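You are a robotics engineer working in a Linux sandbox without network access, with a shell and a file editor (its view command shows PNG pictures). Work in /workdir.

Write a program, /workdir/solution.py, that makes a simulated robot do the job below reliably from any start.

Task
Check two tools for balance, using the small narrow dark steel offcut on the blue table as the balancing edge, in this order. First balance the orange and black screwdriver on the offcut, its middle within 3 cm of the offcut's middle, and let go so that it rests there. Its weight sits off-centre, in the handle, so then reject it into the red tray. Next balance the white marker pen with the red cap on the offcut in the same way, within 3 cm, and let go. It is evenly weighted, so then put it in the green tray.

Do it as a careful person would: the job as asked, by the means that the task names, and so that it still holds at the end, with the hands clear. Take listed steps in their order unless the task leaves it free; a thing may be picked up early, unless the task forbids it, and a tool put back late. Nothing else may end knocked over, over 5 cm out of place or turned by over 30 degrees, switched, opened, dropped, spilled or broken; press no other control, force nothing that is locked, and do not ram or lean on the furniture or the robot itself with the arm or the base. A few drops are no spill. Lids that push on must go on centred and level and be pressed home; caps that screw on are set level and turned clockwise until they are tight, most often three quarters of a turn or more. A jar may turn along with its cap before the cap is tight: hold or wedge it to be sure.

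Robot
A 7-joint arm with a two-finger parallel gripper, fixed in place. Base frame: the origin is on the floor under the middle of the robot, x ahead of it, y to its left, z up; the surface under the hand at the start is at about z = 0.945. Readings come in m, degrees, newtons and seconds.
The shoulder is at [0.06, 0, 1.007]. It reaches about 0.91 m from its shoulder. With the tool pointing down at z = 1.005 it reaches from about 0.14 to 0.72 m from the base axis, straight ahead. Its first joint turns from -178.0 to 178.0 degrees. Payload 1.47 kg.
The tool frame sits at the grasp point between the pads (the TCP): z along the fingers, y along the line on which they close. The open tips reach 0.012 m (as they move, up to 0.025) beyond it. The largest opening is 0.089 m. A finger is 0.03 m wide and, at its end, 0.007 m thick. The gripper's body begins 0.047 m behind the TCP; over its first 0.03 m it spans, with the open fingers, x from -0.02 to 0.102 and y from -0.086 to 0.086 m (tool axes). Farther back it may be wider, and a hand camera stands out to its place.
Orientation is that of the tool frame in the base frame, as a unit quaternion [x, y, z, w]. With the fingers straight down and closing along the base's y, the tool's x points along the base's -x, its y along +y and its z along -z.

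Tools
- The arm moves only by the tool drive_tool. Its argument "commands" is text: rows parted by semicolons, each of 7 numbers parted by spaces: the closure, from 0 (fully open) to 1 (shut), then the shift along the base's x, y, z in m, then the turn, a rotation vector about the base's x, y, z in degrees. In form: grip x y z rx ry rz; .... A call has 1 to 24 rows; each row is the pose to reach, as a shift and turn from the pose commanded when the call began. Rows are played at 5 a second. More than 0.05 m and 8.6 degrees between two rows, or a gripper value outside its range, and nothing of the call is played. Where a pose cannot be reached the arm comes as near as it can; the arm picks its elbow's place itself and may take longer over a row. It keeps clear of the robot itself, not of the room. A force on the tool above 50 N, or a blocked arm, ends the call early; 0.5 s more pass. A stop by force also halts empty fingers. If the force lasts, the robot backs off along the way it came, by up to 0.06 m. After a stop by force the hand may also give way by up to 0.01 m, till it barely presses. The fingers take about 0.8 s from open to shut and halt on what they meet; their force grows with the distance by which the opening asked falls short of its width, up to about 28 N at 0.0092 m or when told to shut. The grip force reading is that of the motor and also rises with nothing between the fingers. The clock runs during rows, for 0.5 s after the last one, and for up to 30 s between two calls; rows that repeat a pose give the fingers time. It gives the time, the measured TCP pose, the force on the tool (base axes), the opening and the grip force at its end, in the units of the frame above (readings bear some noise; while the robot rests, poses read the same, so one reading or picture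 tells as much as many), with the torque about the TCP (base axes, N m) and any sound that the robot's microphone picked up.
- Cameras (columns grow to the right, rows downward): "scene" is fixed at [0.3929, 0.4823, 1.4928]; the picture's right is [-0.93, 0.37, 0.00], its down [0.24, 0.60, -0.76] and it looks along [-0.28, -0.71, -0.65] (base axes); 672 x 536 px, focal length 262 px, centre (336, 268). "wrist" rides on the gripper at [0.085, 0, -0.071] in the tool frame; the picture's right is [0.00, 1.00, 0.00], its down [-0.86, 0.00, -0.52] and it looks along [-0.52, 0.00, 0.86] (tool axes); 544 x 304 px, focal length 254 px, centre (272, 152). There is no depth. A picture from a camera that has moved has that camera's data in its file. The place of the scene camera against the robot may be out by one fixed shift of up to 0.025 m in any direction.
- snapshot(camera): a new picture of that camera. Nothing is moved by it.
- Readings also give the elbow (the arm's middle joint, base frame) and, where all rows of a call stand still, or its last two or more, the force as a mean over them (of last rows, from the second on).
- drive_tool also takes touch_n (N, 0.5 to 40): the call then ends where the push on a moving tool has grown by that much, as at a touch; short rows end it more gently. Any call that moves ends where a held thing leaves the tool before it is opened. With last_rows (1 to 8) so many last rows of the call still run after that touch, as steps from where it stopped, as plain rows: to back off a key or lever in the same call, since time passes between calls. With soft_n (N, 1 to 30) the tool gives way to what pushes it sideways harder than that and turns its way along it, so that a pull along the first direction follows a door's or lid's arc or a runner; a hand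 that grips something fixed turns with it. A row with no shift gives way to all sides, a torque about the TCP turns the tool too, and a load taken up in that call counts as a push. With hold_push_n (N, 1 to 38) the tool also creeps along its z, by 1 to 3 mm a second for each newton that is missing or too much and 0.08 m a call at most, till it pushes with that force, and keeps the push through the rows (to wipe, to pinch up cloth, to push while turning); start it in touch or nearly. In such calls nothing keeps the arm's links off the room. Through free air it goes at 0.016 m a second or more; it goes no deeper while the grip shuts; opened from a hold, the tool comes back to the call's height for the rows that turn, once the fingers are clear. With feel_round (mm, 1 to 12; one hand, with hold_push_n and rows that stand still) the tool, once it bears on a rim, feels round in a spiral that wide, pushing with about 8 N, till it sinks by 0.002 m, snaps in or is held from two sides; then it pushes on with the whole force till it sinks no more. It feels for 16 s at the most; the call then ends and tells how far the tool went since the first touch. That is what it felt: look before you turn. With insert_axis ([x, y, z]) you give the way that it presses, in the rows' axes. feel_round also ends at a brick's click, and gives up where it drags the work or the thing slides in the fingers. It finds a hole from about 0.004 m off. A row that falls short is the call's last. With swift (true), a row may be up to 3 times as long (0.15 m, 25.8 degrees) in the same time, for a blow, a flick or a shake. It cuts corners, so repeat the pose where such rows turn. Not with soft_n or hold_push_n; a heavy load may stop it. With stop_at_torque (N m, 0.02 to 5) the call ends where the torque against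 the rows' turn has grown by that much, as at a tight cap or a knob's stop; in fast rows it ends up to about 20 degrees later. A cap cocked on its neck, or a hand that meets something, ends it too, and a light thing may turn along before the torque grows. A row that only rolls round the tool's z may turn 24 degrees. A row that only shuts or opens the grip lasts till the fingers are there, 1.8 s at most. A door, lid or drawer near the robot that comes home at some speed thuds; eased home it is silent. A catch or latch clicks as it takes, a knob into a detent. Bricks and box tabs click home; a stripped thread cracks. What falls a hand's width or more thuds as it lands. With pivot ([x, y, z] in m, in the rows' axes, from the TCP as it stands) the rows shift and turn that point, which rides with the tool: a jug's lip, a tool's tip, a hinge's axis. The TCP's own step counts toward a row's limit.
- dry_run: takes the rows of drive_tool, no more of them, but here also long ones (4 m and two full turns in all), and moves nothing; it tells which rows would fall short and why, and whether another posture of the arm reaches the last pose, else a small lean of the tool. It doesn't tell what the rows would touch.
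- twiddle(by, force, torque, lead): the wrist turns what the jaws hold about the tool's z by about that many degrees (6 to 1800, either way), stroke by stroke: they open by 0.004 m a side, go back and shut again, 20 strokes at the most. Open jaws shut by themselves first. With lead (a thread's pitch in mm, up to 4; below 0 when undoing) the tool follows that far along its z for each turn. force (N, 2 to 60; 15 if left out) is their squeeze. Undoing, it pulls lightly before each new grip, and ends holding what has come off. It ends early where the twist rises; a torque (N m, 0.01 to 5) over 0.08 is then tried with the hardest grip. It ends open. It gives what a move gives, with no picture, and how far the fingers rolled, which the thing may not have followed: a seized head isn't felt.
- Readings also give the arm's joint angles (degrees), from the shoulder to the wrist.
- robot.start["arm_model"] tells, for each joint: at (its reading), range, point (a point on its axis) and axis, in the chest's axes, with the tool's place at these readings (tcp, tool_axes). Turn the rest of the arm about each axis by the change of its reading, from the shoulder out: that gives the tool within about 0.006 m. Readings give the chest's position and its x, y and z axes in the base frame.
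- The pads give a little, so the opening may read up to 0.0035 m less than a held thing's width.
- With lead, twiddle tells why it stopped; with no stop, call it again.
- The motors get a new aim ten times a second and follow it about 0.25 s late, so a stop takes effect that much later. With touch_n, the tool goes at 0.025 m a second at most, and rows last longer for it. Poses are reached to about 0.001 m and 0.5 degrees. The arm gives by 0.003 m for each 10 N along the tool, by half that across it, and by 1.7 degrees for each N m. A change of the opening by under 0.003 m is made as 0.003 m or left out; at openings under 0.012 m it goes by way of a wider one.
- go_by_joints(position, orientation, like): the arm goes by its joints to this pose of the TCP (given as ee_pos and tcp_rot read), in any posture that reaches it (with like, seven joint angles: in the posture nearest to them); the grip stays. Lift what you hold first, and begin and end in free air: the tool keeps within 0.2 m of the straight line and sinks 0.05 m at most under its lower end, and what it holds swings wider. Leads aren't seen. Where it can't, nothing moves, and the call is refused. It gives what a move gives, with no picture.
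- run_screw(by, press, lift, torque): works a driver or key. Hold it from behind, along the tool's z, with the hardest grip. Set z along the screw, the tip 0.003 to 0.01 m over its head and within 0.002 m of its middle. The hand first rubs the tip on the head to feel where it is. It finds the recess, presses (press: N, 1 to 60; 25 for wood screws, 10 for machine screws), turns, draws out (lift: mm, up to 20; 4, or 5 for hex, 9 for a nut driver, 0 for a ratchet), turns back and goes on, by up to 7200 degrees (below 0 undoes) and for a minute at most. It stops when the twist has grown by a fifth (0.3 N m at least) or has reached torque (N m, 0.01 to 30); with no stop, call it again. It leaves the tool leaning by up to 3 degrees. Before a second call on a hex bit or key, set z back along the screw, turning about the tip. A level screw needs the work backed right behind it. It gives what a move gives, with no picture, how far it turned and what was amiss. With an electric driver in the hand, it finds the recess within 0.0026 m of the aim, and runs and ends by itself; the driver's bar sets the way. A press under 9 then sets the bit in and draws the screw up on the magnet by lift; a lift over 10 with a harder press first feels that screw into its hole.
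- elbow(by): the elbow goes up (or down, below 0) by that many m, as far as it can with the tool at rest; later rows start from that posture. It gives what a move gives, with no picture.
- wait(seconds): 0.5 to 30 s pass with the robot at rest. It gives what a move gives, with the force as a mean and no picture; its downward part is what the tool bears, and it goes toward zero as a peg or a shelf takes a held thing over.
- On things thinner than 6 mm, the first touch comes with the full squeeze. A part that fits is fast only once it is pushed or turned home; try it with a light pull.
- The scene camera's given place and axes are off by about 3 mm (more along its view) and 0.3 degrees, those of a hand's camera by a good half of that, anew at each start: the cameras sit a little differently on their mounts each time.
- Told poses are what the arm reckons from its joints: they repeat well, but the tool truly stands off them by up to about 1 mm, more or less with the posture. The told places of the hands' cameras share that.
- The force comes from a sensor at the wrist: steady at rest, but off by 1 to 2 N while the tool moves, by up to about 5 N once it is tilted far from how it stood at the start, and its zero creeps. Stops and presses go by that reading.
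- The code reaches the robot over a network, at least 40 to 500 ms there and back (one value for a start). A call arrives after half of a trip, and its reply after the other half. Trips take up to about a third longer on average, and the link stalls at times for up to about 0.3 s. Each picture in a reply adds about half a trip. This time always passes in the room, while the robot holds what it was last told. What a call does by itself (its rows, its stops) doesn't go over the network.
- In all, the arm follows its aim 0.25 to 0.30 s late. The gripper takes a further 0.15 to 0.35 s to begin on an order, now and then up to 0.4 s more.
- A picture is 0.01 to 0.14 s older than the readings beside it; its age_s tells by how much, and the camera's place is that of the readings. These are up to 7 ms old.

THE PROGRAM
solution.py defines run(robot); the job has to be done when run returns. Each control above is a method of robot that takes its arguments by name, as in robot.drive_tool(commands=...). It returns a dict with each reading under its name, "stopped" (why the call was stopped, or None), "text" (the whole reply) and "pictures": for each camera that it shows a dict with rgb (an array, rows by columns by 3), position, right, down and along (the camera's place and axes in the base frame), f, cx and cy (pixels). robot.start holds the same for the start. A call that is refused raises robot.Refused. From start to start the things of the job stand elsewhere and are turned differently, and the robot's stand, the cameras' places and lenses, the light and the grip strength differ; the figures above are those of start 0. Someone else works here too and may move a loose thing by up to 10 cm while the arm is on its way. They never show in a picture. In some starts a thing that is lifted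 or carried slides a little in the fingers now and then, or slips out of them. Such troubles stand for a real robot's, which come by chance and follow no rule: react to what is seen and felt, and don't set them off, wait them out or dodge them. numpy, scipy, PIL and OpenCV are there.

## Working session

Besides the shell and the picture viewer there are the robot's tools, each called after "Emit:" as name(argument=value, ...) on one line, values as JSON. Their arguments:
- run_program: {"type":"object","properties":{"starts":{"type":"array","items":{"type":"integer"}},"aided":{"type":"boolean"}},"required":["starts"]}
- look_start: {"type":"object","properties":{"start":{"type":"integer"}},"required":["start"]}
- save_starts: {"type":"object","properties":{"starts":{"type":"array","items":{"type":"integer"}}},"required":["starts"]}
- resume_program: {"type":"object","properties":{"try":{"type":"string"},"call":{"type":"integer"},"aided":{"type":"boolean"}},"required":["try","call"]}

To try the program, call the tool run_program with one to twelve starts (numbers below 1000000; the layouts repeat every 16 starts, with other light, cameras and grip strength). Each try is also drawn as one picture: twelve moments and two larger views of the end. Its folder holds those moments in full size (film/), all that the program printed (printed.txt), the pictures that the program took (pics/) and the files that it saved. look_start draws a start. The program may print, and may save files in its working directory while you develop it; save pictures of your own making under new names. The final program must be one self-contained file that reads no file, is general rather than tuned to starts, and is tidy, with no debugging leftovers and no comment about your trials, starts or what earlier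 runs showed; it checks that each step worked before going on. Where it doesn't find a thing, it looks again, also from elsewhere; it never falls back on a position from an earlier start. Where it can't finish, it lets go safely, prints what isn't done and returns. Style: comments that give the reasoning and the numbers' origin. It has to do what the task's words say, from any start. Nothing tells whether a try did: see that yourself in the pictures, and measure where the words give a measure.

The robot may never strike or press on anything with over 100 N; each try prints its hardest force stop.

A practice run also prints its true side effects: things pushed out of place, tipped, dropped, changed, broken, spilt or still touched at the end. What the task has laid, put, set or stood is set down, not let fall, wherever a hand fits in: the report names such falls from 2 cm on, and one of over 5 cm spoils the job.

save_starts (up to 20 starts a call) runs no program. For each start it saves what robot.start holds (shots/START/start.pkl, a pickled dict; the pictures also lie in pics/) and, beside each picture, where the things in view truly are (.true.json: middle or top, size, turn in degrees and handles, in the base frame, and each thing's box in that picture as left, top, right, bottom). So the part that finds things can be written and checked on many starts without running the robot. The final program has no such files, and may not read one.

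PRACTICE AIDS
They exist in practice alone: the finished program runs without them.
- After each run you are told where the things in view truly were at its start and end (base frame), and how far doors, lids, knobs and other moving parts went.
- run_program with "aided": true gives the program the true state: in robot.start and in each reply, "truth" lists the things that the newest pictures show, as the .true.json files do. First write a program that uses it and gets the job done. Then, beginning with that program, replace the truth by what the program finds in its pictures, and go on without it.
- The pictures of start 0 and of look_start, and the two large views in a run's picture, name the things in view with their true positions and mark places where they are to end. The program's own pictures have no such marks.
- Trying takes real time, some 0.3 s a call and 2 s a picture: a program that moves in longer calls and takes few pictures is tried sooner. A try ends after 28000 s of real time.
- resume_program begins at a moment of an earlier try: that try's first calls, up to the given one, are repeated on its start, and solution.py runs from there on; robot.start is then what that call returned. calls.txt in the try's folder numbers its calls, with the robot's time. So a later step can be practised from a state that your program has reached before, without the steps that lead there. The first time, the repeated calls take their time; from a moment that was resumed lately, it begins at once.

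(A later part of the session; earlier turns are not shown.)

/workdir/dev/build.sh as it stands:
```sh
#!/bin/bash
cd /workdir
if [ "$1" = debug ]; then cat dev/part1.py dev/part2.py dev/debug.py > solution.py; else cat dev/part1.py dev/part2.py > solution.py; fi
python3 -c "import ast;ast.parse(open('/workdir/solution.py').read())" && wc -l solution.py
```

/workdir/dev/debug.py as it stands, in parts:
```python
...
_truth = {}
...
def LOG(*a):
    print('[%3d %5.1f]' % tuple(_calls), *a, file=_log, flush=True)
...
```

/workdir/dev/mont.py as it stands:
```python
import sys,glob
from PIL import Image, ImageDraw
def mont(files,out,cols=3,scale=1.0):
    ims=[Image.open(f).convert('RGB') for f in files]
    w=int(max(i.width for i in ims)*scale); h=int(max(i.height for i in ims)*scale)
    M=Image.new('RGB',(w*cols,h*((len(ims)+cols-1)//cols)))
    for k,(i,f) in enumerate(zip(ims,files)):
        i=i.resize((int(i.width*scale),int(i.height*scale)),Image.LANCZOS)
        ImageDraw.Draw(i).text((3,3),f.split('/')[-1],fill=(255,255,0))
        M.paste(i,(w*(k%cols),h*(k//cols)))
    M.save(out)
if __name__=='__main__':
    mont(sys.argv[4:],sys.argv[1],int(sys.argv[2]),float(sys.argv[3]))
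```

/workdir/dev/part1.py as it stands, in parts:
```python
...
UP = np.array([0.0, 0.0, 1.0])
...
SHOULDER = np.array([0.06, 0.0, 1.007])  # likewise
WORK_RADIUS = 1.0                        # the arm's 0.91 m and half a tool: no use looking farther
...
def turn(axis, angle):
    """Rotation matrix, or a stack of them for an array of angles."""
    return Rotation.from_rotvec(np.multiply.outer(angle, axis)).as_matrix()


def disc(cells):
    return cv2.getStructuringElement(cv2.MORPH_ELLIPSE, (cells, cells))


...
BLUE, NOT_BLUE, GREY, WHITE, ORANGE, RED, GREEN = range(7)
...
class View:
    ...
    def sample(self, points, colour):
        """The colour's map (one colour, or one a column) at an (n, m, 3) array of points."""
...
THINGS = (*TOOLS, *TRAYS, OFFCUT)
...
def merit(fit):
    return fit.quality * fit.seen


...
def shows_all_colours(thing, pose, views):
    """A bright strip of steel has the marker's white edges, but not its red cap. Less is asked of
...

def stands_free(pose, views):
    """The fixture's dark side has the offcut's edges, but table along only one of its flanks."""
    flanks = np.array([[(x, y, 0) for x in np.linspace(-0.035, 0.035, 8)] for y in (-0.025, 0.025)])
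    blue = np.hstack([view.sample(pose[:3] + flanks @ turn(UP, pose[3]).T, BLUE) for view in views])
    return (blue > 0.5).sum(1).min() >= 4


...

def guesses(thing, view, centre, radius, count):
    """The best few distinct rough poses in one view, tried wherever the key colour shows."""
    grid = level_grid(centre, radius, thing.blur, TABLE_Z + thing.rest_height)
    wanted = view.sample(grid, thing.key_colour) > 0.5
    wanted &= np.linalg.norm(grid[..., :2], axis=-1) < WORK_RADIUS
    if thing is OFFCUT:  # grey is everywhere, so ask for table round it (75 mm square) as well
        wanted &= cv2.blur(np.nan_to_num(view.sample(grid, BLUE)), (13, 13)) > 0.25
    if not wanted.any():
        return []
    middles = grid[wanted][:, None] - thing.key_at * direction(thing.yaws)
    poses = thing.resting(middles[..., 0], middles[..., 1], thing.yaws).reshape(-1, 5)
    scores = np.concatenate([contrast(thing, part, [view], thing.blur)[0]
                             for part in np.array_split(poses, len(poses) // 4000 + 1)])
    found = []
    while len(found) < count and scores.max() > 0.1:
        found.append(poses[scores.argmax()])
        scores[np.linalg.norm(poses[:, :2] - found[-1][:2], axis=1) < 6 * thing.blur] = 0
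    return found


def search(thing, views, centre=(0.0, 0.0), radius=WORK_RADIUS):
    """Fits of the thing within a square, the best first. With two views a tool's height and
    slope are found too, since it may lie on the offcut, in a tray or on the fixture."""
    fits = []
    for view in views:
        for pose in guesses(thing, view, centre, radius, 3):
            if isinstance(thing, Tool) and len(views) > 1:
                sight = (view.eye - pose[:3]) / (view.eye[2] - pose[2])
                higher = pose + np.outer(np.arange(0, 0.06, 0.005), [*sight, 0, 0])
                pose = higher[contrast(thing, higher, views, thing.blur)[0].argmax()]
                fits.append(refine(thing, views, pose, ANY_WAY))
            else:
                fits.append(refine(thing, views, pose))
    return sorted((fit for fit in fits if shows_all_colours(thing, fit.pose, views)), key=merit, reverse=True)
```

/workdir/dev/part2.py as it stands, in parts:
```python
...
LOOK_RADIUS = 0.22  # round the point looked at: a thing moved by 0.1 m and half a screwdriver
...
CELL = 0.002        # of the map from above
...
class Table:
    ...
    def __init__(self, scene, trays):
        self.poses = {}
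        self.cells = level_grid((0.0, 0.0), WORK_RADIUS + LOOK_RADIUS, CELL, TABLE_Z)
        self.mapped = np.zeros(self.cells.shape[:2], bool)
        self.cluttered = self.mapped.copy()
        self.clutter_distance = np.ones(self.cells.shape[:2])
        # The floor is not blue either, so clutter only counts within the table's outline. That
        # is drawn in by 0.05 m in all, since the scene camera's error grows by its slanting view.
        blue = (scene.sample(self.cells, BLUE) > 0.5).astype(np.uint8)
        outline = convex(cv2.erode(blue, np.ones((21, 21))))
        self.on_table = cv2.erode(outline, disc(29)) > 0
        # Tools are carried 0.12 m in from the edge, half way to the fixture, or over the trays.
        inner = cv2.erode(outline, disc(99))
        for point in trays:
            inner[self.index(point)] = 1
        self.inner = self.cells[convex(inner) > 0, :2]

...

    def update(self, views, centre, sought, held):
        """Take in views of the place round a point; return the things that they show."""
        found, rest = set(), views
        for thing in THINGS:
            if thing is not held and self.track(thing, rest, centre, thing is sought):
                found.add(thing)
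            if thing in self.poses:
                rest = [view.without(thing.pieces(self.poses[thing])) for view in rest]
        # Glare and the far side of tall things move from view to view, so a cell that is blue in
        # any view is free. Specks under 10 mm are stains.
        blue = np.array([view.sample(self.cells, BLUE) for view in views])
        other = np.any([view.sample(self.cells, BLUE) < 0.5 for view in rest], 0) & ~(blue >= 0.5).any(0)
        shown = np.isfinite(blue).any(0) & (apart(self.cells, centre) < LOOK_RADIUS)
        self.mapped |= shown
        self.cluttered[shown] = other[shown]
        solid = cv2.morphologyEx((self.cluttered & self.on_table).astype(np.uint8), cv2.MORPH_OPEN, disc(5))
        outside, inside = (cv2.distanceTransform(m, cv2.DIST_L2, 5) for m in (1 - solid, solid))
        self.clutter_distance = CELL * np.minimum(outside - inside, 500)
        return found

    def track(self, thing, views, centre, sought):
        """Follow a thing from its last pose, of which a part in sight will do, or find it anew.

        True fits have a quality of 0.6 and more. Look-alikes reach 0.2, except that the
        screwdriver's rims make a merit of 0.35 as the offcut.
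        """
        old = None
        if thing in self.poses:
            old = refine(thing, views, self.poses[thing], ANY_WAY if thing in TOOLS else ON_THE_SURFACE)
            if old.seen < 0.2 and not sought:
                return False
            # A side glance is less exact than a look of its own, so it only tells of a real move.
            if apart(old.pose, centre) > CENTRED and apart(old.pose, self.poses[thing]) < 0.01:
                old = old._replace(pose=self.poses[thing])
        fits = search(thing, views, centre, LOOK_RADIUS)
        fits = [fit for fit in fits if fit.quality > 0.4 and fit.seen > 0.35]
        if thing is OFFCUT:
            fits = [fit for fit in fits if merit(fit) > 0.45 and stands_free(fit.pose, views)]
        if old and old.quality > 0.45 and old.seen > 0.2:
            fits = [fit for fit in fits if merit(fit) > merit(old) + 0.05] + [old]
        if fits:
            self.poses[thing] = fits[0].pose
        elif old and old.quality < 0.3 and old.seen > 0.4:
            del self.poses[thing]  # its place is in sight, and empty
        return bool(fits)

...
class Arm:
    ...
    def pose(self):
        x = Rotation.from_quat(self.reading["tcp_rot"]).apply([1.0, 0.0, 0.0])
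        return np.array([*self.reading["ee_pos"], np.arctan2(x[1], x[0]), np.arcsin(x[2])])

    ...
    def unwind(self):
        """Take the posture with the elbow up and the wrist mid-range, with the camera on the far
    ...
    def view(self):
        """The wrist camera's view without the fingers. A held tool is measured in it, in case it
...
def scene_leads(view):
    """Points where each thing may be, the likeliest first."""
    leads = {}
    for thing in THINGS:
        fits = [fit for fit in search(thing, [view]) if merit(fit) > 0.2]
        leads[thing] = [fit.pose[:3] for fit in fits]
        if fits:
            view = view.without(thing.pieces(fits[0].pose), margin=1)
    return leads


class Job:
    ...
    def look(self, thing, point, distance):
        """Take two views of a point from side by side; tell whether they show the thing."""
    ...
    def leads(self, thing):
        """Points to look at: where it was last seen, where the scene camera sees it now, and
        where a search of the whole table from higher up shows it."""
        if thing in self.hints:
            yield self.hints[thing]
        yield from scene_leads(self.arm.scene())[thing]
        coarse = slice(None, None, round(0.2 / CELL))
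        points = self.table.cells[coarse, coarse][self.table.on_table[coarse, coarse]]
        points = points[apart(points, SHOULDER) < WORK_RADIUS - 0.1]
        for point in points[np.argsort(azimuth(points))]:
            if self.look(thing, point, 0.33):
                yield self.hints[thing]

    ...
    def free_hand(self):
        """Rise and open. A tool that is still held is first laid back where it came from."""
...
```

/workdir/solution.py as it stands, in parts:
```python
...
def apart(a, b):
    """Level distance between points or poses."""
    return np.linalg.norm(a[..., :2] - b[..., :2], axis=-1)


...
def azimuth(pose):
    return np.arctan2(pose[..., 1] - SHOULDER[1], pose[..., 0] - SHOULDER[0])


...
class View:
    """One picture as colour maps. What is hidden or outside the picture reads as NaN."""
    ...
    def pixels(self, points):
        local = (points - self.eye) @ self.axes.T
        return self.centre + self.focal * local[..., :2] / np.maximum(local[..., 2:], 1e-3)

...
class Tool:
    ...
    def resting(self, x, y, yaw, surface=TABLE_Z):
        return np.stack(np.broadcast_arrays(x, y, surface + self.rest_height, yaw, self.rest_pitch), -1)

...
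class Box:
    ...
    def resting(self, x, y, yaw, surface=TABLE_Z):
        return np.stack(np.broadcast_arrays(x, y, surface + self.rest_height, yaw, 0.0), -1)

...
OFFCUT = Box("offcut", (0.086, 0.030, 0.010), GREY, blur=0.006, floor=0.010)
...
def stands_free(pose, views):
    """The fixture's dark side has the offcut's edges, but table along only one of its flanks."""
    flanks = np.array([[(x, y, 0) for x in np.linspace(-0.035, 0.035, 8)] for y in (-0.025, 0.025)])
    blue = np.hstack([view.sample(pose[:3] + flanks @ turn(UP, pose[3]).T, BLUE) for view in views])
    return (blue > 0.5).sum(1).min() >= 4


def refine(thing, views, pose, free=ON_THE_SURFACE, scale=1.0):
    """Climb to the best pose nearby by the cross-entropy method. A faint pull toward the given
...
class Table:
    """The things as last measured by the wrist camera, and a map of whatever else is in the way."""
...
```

View /tmp/m.png

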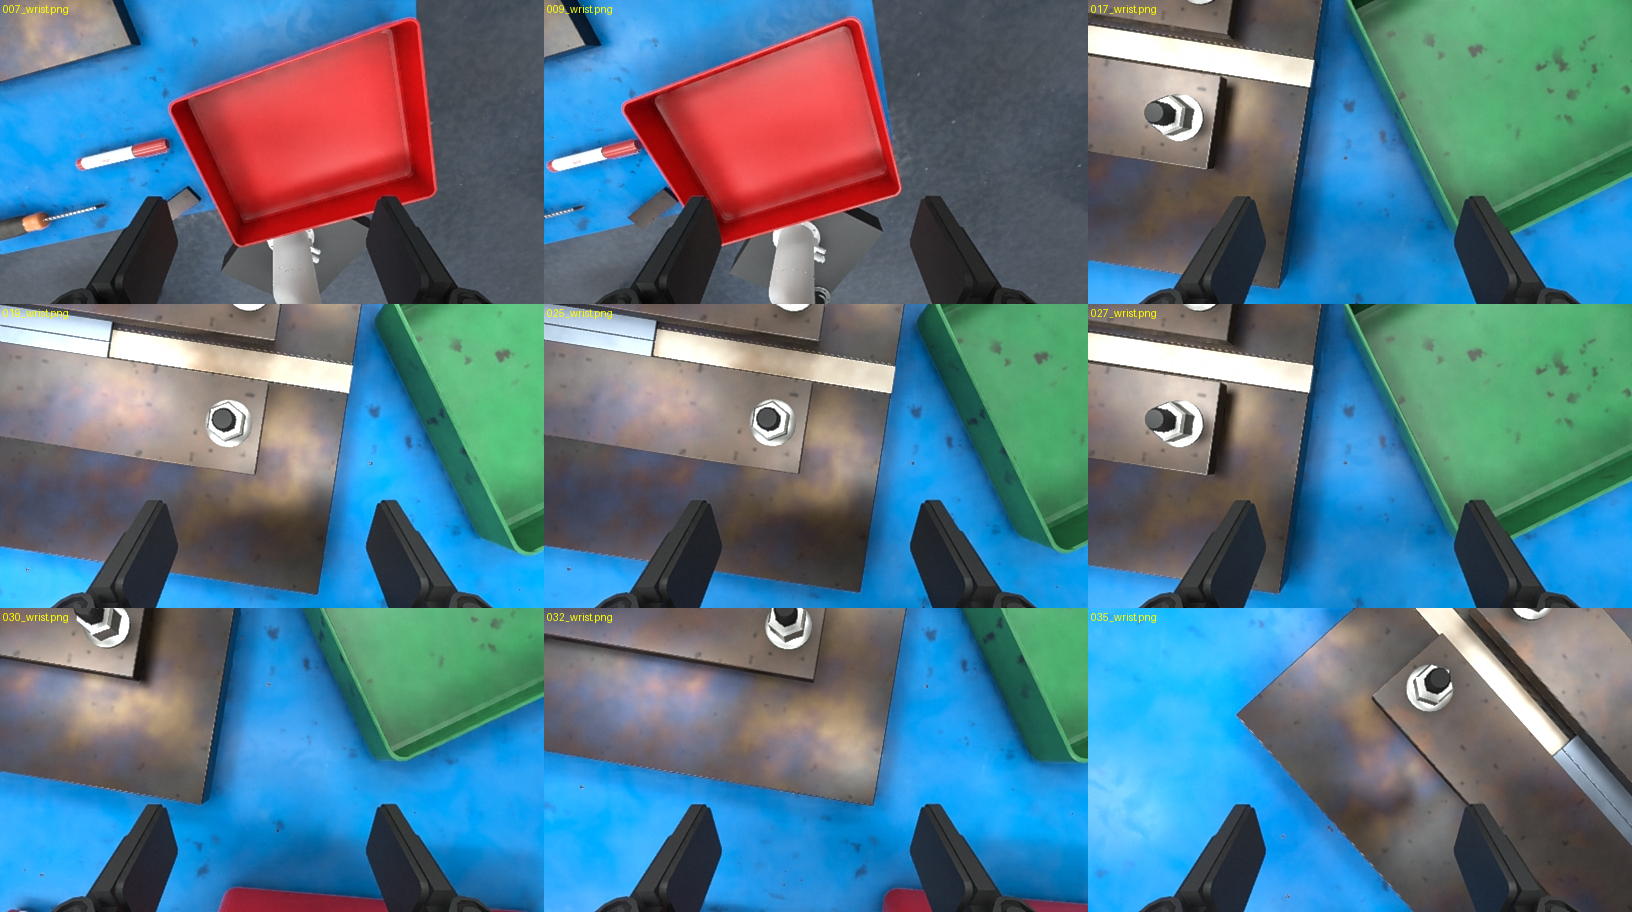

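```bash
cd /workdir; cat > /tmp/dbg.py <<'EOF'
import sys,json,glob,numpy as np
from PIL import Image
import importlib.util
spec=importlib.util.spec_from_file_location('sol','/workdir/solution.py'); S=importlib.util.module_from_spec(spec); spec.loader.exec_module(S)
np.set_printoptions(precision=3,suppress=True)
def load(f):
    p=json.load(open(f[:-4]+'.json')); p['rgb']=np.array(Image.open(f).convert('RGB')); return p
d='runs/037_start207'
sc=S.View(load(d+'/pics/000_scene.png'))
T=S.Table(sc,[])
c=slice(None,None,100); pts=T.cells[c,c][T.on_table[c,c]]; pts=pts[S.apart(pts,S.SHOULDER)<0.9]
print(pts[np.argsort(S.azimuth(pts))][:,:2])
true=S.OFFCUT.resting(0.357,-0.098,-112*S.DEG)
fs=sorted(glob.glob(d+'/pics/*wrist.png'))[1:31]
for a,b in zip(fs[::2],fs[1::2]):
    vs=[S.View(load(a)),S.View(load(b))]
    f=S.refine(S.OFFCUT,vs,true)
    print(a[-13:],vs[0].eye,'q %.2f seen %.2f'%(f.quality,f.seen),S.stands_free(f.pose,vs))
im=Image.fromarray(load(d+'/pics/000_scene.png')['rgb']); u,v=sc.pixels(true[:3]); im.crop((int(u)-150,int(v)-110,int(u)+150,int(v)+110)).resize((900,660),Image.LANCZOS).save('/tmp/m2.png')
EOF
python3 /tmp/dbg.py
```

```text
[[ 0.38 -0.42]
 [ 0.58 -0.22]
 [ 0.58 -0.02]
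 [ 0.78 -0.02]
 [ 0.78  0.18]]
007_wrist.png [ 0.346 -0.38   1.288] q 0.55 seen 1.00 True
012_wrist.png [ 0.457 -0.607  1.294] q 0.00 seen 0.00 False
017_wrist.png [ 0.537 -0.413  1.169] q 0.00 seen 0.00 False
025_wrist.png [ 0.597 -0.332  1.171] q 0.00 seen 0.00 False
030_wrist.png [ 0.483 -0.363  1.169] q 0.00 seen 0.00 False
035_wrist.png [ 0.846 -0.009  1.169] q 0.00 seen 0.00 False
040_wrist.png [ 0.415 -0.382  1.275] q 0.00 seen 0.00 False
045_wrist.png [ 0.539 -0.257  1.274] q 0.00 seen 0.00 False
050_wrist.png [ 0.575 -0.07   1.275] q 0.72 seen 0.50 False
055_wrist.png [0.758 0.03  1.275] q 0.00 seen 0.00 False
060_wrist.png [0.769 0.126 1.274] q 0.00 seen 0.00 False
069_wrist.png [ 0.597 -0.335  1.17 ] q 0.00 seen 0.00 False
077_wrist.png [ 0.594 -0.333  1.169] q 0.00 seen 0.00 False
081_wrist.png [ 0.484 -0.364  1.17 ] q 0.00 seen 0.00 False
086_wrist.png [ 0.843 -0.011  1.17 ] q 0.00 seen 0.00 False
```

View /tmp/m2.png

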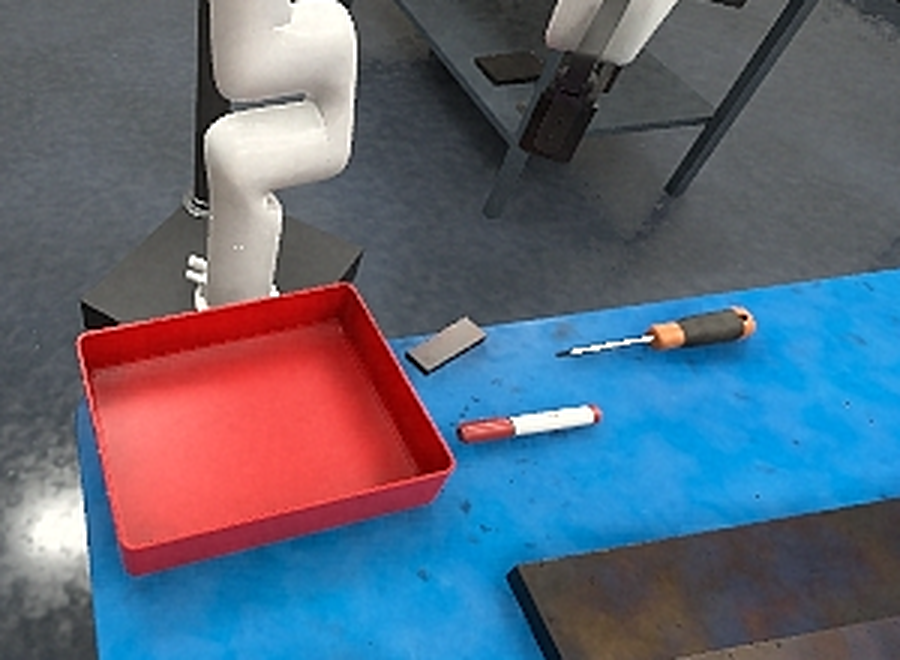

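```bash
cd /workdir; python3 - <<'EOF'
s=open('dev/part1.py').read()
def rep(a,b):
    global s
    assert s.count(a)==1,(a,s.count(a))
    s=s.replace(a,b)
rep('''def search(thing, views, centre=(0.0, 0.0), radius=WORK_RADIUS):
    """Fits of the thing within a square, the best first. With two views a tool's height and
    slope are found too, since it may lie on the offcut, in a tray or on the fixture."""
''','''def search(thing, views, centre, radius, count):
    """Fits of the thing within a square, the best first, from so many guesses in each view. With
    two views a tool's height and slope are found too: it may lie on the offcut or in a tray."""
''')
rep("guesses(thing, view, centre, radius, 3)","guesses(thing, view, centre, radius, count)")
rep('''    return sorted((fit for fit in fits if shows_all_colours(thing, fit.pose, views)), key=merit, reverse=True)''',
'''    plausible = stands_free if thing is OFFCUT else shows_all_colours
    return sorted((fit for fit in fits if plausible(thing, fit.pose, views)), key=merit, reverse=True)''')
rep('''def stands_free(pose, views):
    """The fixture's dark side has the offcut's edges, but table along only one of its flanks."""
    flanks = np.array([[(x, y, 0) for x in np.linspace(-0.035, 0.035, 8)] for y in (-0.025, 0.025)])
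    blue = np.hstack([view.sample(pose[:3] + flanks @ turn(UP, pose[3]).T, BLUE) for view in views])
    return (blue > 0.5).sum(1).min() >= 4
''','''def stands_free(pose, views):
    """The fixture's dark side has the offcut's edges, but table along only one of its flanks."""
    flanks = np.array([[(x, y, 0) for x in np.linspace(-0.035, 0.035, 8)] for y in (-0.025, 0.025)])
    blue = np.hstack([view.sample(pose[:3] + flanks @ turn(UP, pose[3]).T, BLUE) for view in views])
    return (blue > 0.5).mean(1).min() >= 0.25
''')
rep('''    plausible = stands_free if thing is OFFCUT else shows_all_colours
    return sorted((fit for fit in fits if plausible(thing, fit.pose, views)), key=merit, reverse=True)''',
'''    fits = [fit for fit in fits if shows_all_colours(thing, fit.pose, views)
            and (thing is not OFFCUT or stands_free(fit.pose, views))]
    return sorted(fits, key=merit, reverse=True)''')
open('dev/part1.py','w').write(s)

s=open('dev/part2.py').read()
rep('''        fits = search(thing, views, centre, LOOK_RADIUS)
        fits = [fit for fit in fits if fit.quality > 0.4 and fit.seen > 0.35]
        if thing is OFFCUT:
            fits = [fit for fit in fits if merit(fit) > 0.45 and stands_free(fit.pose, views)]
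''','''        fits = [fit for fit in search(thing, views, centre, LOOK_RADIUS, count=3)
                if fit.quality > 0.4 and fit.seen > 0.35 and (thing is not OFFCUT or merit(fit) > 0.45)]
''')
rep('''        fits = [fit for fit in search(thing, [view]) if merit(fit) > 0.2]
''','''        count = 10 if thing is OFFCUT else 3  # from afar, any dark strip may look like the offcut
        fits = [fit for fit in search(thing, [view], (0.0, 0.0), WORK_RADIUS, count) if merit(fit) > 0.2]
''')
rep('''        self.on_table = cv2.erode(outline, disc(29)) > 0
''','''        self.on_table = cv2.erode(outline, disc(29)) > 0
        self.in_reach = self.cells[(outline > 0) & (apart(self.cells, SHOULDER) < WORK_RADIUS - 0.1)]
        self.sweeps = 0
''')
rep('''    def update(self, views, centre, sought, held):
''','''    def sweep(self):
        """Points to look at so as to see all of the table, right up to its edges: the middle of its
        part in each square of 0.15 m, which fits well within a view. Each sweep has other squares."""
        self.sweeps += 1
        corners = (self.in_reach[:, :2] + 0.06 * self.sweeps) // 0.15
        squares = corners @ [100, 1]
        points = np.array([self.in_reach[squares == square].mean(0) for square in np.unique(squares)])
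        return points[np.argsort(azimuth(points))]

    def update(self, views, centre, sought, held):
''')
rep('''        coarse = slice(None, None, round(0.2 / CELL))
        points = self.table.cells[coarse, coarse][self.table.on_table[coarse, coarse]]
        points = points[apart(points, SHOULDER) < WORK_RADIUS - 0.1]
        for point in points[np.argsort(azimuth(points))]:
''','''        for point in self.table.sweep():
''')
open('dev/part2.py','w').write(s)
EOF
dev/build.sh; time python3 dev/leads.py solution.py
```

```text
1134 solution.py
14 14 [('offcut', 'miss', 9)]
46 14 [('offcut', 'miss', 6)]
58 10 [('offcut', 'miss', 1)]
74 10 [('offcut', 'miss', 0)]
86 6 [('offcut', 'miss', 0)]
100 4 [('offcut', 2, 7)]
206 14 [('offcut', 'miss', 6)]
94 starts; cpu max 10.1
real	3m52.298s
user	7m26.636s
sys	0m10.409s
```

```bash
cd /workdir; d=runs/037_start203; python3 dev/mont.py /tmp/m.png 3 1 $(ls $d/pics/*wrist.png | tail -30 | sed -n '1,4p;14,21p'); ls $d/film
```

```text
00_0s.png
01_20s.png
02_47s.png
03_65s.png
04_92s.png
05_109s.png
06_138s.png
07_165s.png
08_206s.png
09_243s.png
10_303s.png
11_339s.png
```

View /tmp/m.png

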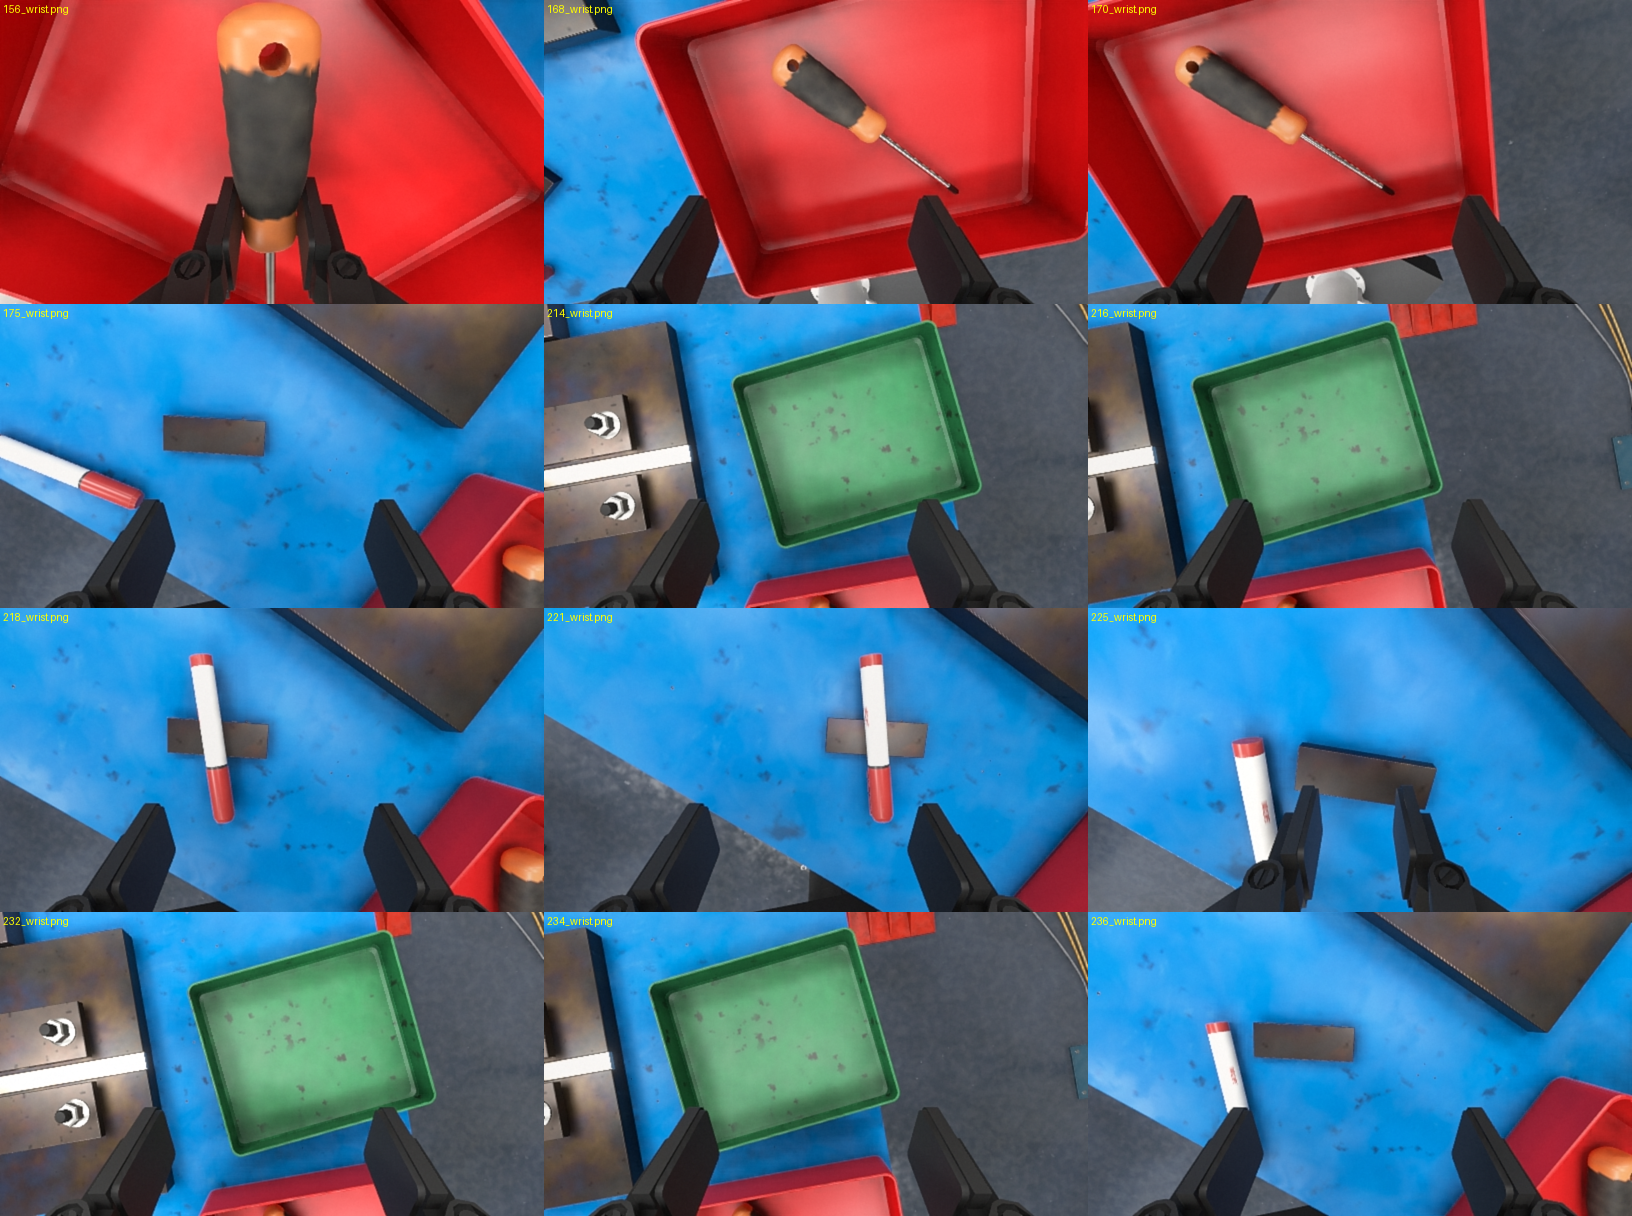

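```bash
cd /workdir; python3 - <<'EOF'
s=open('dev/part1.py').read()
def rep(a,b):
    global s
    assert s.count(a)==1,(a,s.count(a))
    s=s.replace(a,b)
rep('''    fits = [fit for fit in fits if shows_all_colours(thing, fit.pose, views)
            and (thing is not OFFCUT or stands_free(fit.pose, views))]
    return sorted(fits, key=merit, reverse=True)''',
'''    return sorted((fit for fit in fits if shows_all_colours(thing, fit.pose, views)), key=merit, reverse=True)''')
open('dev/part1.py','w').write(s)
s=open('dev/part2.py').read()
rep('''        fits = [fit for fit in search(thing, views, centre, LOOK_RADIUS, count=3)
                if fit.quality > 0.4 and fit.seen > 0.35 and (thing is not OFFCUT or merit(fit) > 0.45)]
''','''        fits = search(thing, views, centre, LOOK_RADIUS, count=3)
        fits = [fit for fit in fits if fit.quality > 0.4 and fit.seen > 0.35]
        if thing is OFFCUT:
            fits = [fit for fit in fits if merit(fit) > 0.45 and stands_free(fit.pose, views)]
''')
rep('''        leads[thing] = [fit.pose[:3] for fit in fits]
''','''        if thing is OFFCUT:  # a tray may hide a flank, so here that only counts toward the order
            fits.sort(key=lambda fit: -merit(fit) - 0.15 * stands_free(fit.pose, [view]))
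        leads[thing] = [fit.pose[:3] for fit in fits[:4]]
''')
open('dev/part2.py','w').write(s)
EOF
dev/build.sh; python3 dev/leads.py solution.py
cat > dev/sweep.py <<'EOF'

# dev harness: no scene leads at all, so that only the sweep can find things
def _run(robot):
    job = Job(robot)
    job.free_hand(); job.arm.unwind()
    for n in range(2):
        pts = job.table.sweep()
        LOG('sweep', len(pts))
        hits = {t: 0 for t in THINGS}
        for p in pts:
            job.table.poses.clear()
            try:
                job.look(OFFCUT, p, 0.33)
            except Setback as e:
                print('SETBACK', p, e)
            for t, pose in job.table.poses.items():
                good = t in _truth and apart(pose, _truth[t]) < 0.03
                hits[t] += good
                if not good: print('FALSE', t.name, pose[:3].round(3), 'from', p[:2].round(2))
        print(len(pts), 'points;', {t.name: int(n) for t, n in hits.items()})
EOF
cat dev/part1.py dev/part2.py dev/debug.py dev/sweep.py > solution.py
```

```text
1136 solution.py
14 14 [('offcut', 'miss', 4)]
46 14 [('offcut', 'miss', 4)]
58 10 [('offcut', 1, 4)]
86 6 [('offcut', 'miss', 4)]
100 4 [('offcut', 2, 4)]
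206 14 [('offcut', 'miss', 4)]
207 15 [('offcut', 1, 4)]
94 starts; cpu max 9.4
```

Emit:
run_program(starts=[207,5,10,100], aided=true)

```text
start 207: the program ran to its end; ended at 287 s after 183 calls; force stops 0; side effects: none; picture: runs/038_start207/film.png
truly, at the start (base frame, m): cross screwdriver middle [0.525, 0.024, 0.96], turned -135.0 degrees; steel offcut middle [0.357, -0.098, 0.95], turned -112.0 degrees; red scrap tray middle [0.244, -0.302, 0.975], turned -130.0 degrees; marker pen middle [0.454, -0.147, 0.954], turned -135.0 degrees; green finished work tray middle [0.512, -0.581, 0.965], turned -100.0 degrees; flange nut middle [0.634, -0.322, 0.99], turned -135.0 degrees
truly, at the end (base frame, m): cross screwdriver middle [0.525, 0.024, 0.96], turned -135.0 degrees; steel offcut middle [0.357, -0.098, 0.95], turned -112.0 degrees; red scrap tray middle [0.244, -0.302, 0.975], turned -130.0 degrees; marker pen middle [0.454, -0.147, 0.954], turned -135.0 degrees; green finished work tray middle [0.512, -0.581, 0.965], turned -100.0 degrees
FALSE red tray [ 0.192 -0.361  0.975] from [ 0.34 -0.44]
FALSE green tray [ 0.477 -0.575  0.965] from [ 0.34 -0.44]
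FALSE screwdriver [0.598 0.101 0.959] from [0.76 0.02]
FALSE screwdriver [0.597 0.099 0.96 ] from [0.77 0.16]
22 points; {'screwdriver': 6, 'marker pen': 8, 'red tray': 4, 'green tray': 4, 'offcut': 3}
FALSE green tray [ 0.541 -0.565  0.965] from [ 0.3  -0.49]
FALSE green tray [ 0.519 -0.54   0.965] from [ 0.64 -0.29]
FALSE screwdriver [ 0.526 -0.021  1.007] from [ 0.55 -0.2 ]
FALSE red tray [ 0.239 -0.262  0.975] from [ 0.45 -0.08]
FALSE screwdriver [0.595 0.098 0.956] from [0.74 0.22]
23 points; {'screwdriver': 5, 'marker pen': 7, 'red tray': 3, 'green tray': 5, 'offcut': 3}

start 5: the program ran to its end; ended at 440 s after 279 calls; force stops 0; side effects: none; picture: runs/038_start5/film.png
truly, at the start (base frame, m): cross screwdriver middle [0.518, 0.202, 0.96], turned -90.0 degrees; steel offcut middle [0.409, 0.116, 0.95], turned 143.0 degrees; red scrap tray middle [0.498, -0.108, 0.975], turned 158.0 degrees; marker pen middle [0.46, 0.444, 0.954], turned -90.0 degrees; green finished work tray middle [0.82, -0.097, 0.965], turned -77.0 degrees
truly, at the end (base frame, m): cross screwdriver middle [0.518, 0.202, 0.96], turned -90.0 degrees; steel offcut middle [0.409, 0.116, 0.95], turned 143.0 degrees; red scrap tray middle [0.498, -0.108, 0.975], turned 158.0 degrees; marker pen middle [0.46, 0.444, 0.954], turned -90.0 degrees; green finished work tray middle [0.82, -0.097, 0.965], turned -77.0 degrees
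FALSE red tray [ 0.535 -0.092  0.975] from [ 0.68 -0.21]
FALSE red tray [ 0.455 -0.094  0.975] from [0.46 0.16]
FALSE red tray [ 0.407 -0.076  0.975] from [0.35 0.16]
FALSE screwdriver [0.515 0.307 0.963] from [0.61 0.46]
FALSE screwdriver [0.518 0.312 0.972] from [0.46 0.46]
FALSE screwdriver [0.519 0.308 0.966] from [0.35 0.46]
33 points; {'screwdriver': 7, 'marker pen': 9, 'red tray': 6, 'green tray': 10, 'offcut': 6}
FALSE red tray [ 0.55  -0.054  0.975] from [ 0.71 -0.17]
FALSE red tray [ 0.481 -0.071  0.975] from [ 0.32 -0.03]
FALSE green tray [ 0.813 -0.067  0.965] from [0.93 0.2 ]
36 points; {'screwdriver': 10, 'marker pen': 10, 'red tray': 8, 'green tray': 9, 'offcut': 8}

start 10: the program ran to its end; ended at 400 s after 292 calls; force stops 0; side effects: none; picture: runs/038_start10/film.png
truly, at the start (base frame, m): cross screwdriver middle [0.513, -0.143, 0.96], turned -135.0 degrees; steel offcut middle [0.373, -0.417, 0.95], turned -133.0 degrees; red scrap tray middle [0.258, -0.329, 0.975], turned -135.0 degrees; marker pen middle [0.631, 0.045, 0.954], turned -135.0 degrees; green finished work tray middle [0.477, -0.643, 0.965], turned -134.0 degrees; flange nut middle [0.563, -0.393, 0.99], turned -135.0 degrees; clamp bar middle [0.696, -0.26, 0.978], turned -135.0 degrees; steel coupon middle [0.705, -0.269, 0.971], turned -135.0 degrees
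truly, at the end (base frame, m): cross screwdriver middle [0.513, -0.143, 0.96], turned -135.0 degrees; steel offcut middle [0.373, -0.417, 0.95], turned -133.0 degrees; red scrap tray middle [0.258, -0.329, 0.975], turned -135.0 degrees; marker pen middle [0.631, 0.045, 0.954], turned -135.0 degrees; green finished work tray middle [0.477, -0.643, 0.965], turned -134.0 degrees
truly, parts that move: cover glass drawer slides from 0 (shut) to 82 (open) mm: -0 at the start, -0 to -0 on the way, -0 at the end
FALSE screwdriver [ 0.59  -0.069  0.969] from [ 0.76 -0.14]
FALSE screwdriver [ 0.592 -0.08   0.958] from [0.65 0.13]
35 points; {'screwdriver': 8, 'marker pen': 7, 'red tray': 9, 'green tray': 9, 'offcut': 4}
FALSE green tray [ 0.437 -0.585  0.965] from [ 0.55 -0.35]
FALSE red tray [ 0.257 -0.293  0.975] from [ 0.44 -0.08]
37 points; {'screwdriver': 8, 'marker pen': 7, 'red tray': 7, 'green tray': 9, 'offcut': 7}

start 100: the program ran to its end; ended at 387 s after 252 calls; force stops 0; side effects: none; picture: runs/038_start100/film.png
truly, at the start (base frame, m): cross screwdriver middle [0.725, 0.211, 0.96], turned -135.0 degrees; steel offcut middle [0.461, -0.018, 0.95], turned 95.0 degrees; red scrap tray middle [0.243, -0.328, 0.975], turned -49.0 degrees; marker pen middle [0.658, -0.08, 0.954], turned -135.0 degrees; green finished work tray middle [0.565, -0.604, 0.965], turned 153.0 degrees; flange nut middle [0.634, -0.322, 0.99], turned -135.0 degrees
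truly, at the end (base frame, m): cross screwdriver middle [0.725, 0.211, 0.96], turned -135.0 degrees; steel offcut middle [0.461, -0.018, 0.95], turned 95.0 degrees; red scrap tray middle [0.243, -0.328, 0.975], turned -49.0 degrees; marker pen middle [0.658, -0.08, 0.954], turned -135.0 degrees; green finished work tray middle [0.565, -0.604, 0.965], turned 153.0 degrees
truly, parts that move: cover glass drawer slides from 0 (shut) to 82 (open) mm: -0 at the start, -0 to -0 on the way, -0 at the end
FALSE green tray [ 0.594 -0.549  0.965] from [ 0.85 -0.39]
29 points; {'screwdriver': 9, 'marker pen': 12, 'red tray': 4, 'green tray': 7, 'offcut': 5}
33 points; {'screwdriver': 7, 'marker pen': 9, 'red tray': 5, 'green tray': 10, 'offcut': 5}
```

```bash
cd /workdir; dev/build.sh; awk 'length>110 {print FILENAME": "FNR": "length}' solution.py; cp solution.py dev/final_c.py; cp solution.py dev/final_a.py; md5sum solution.py
```

```text
1136 solution.py
906c8a186323562c2d3af0fd4c6db2d3  solution.py
```

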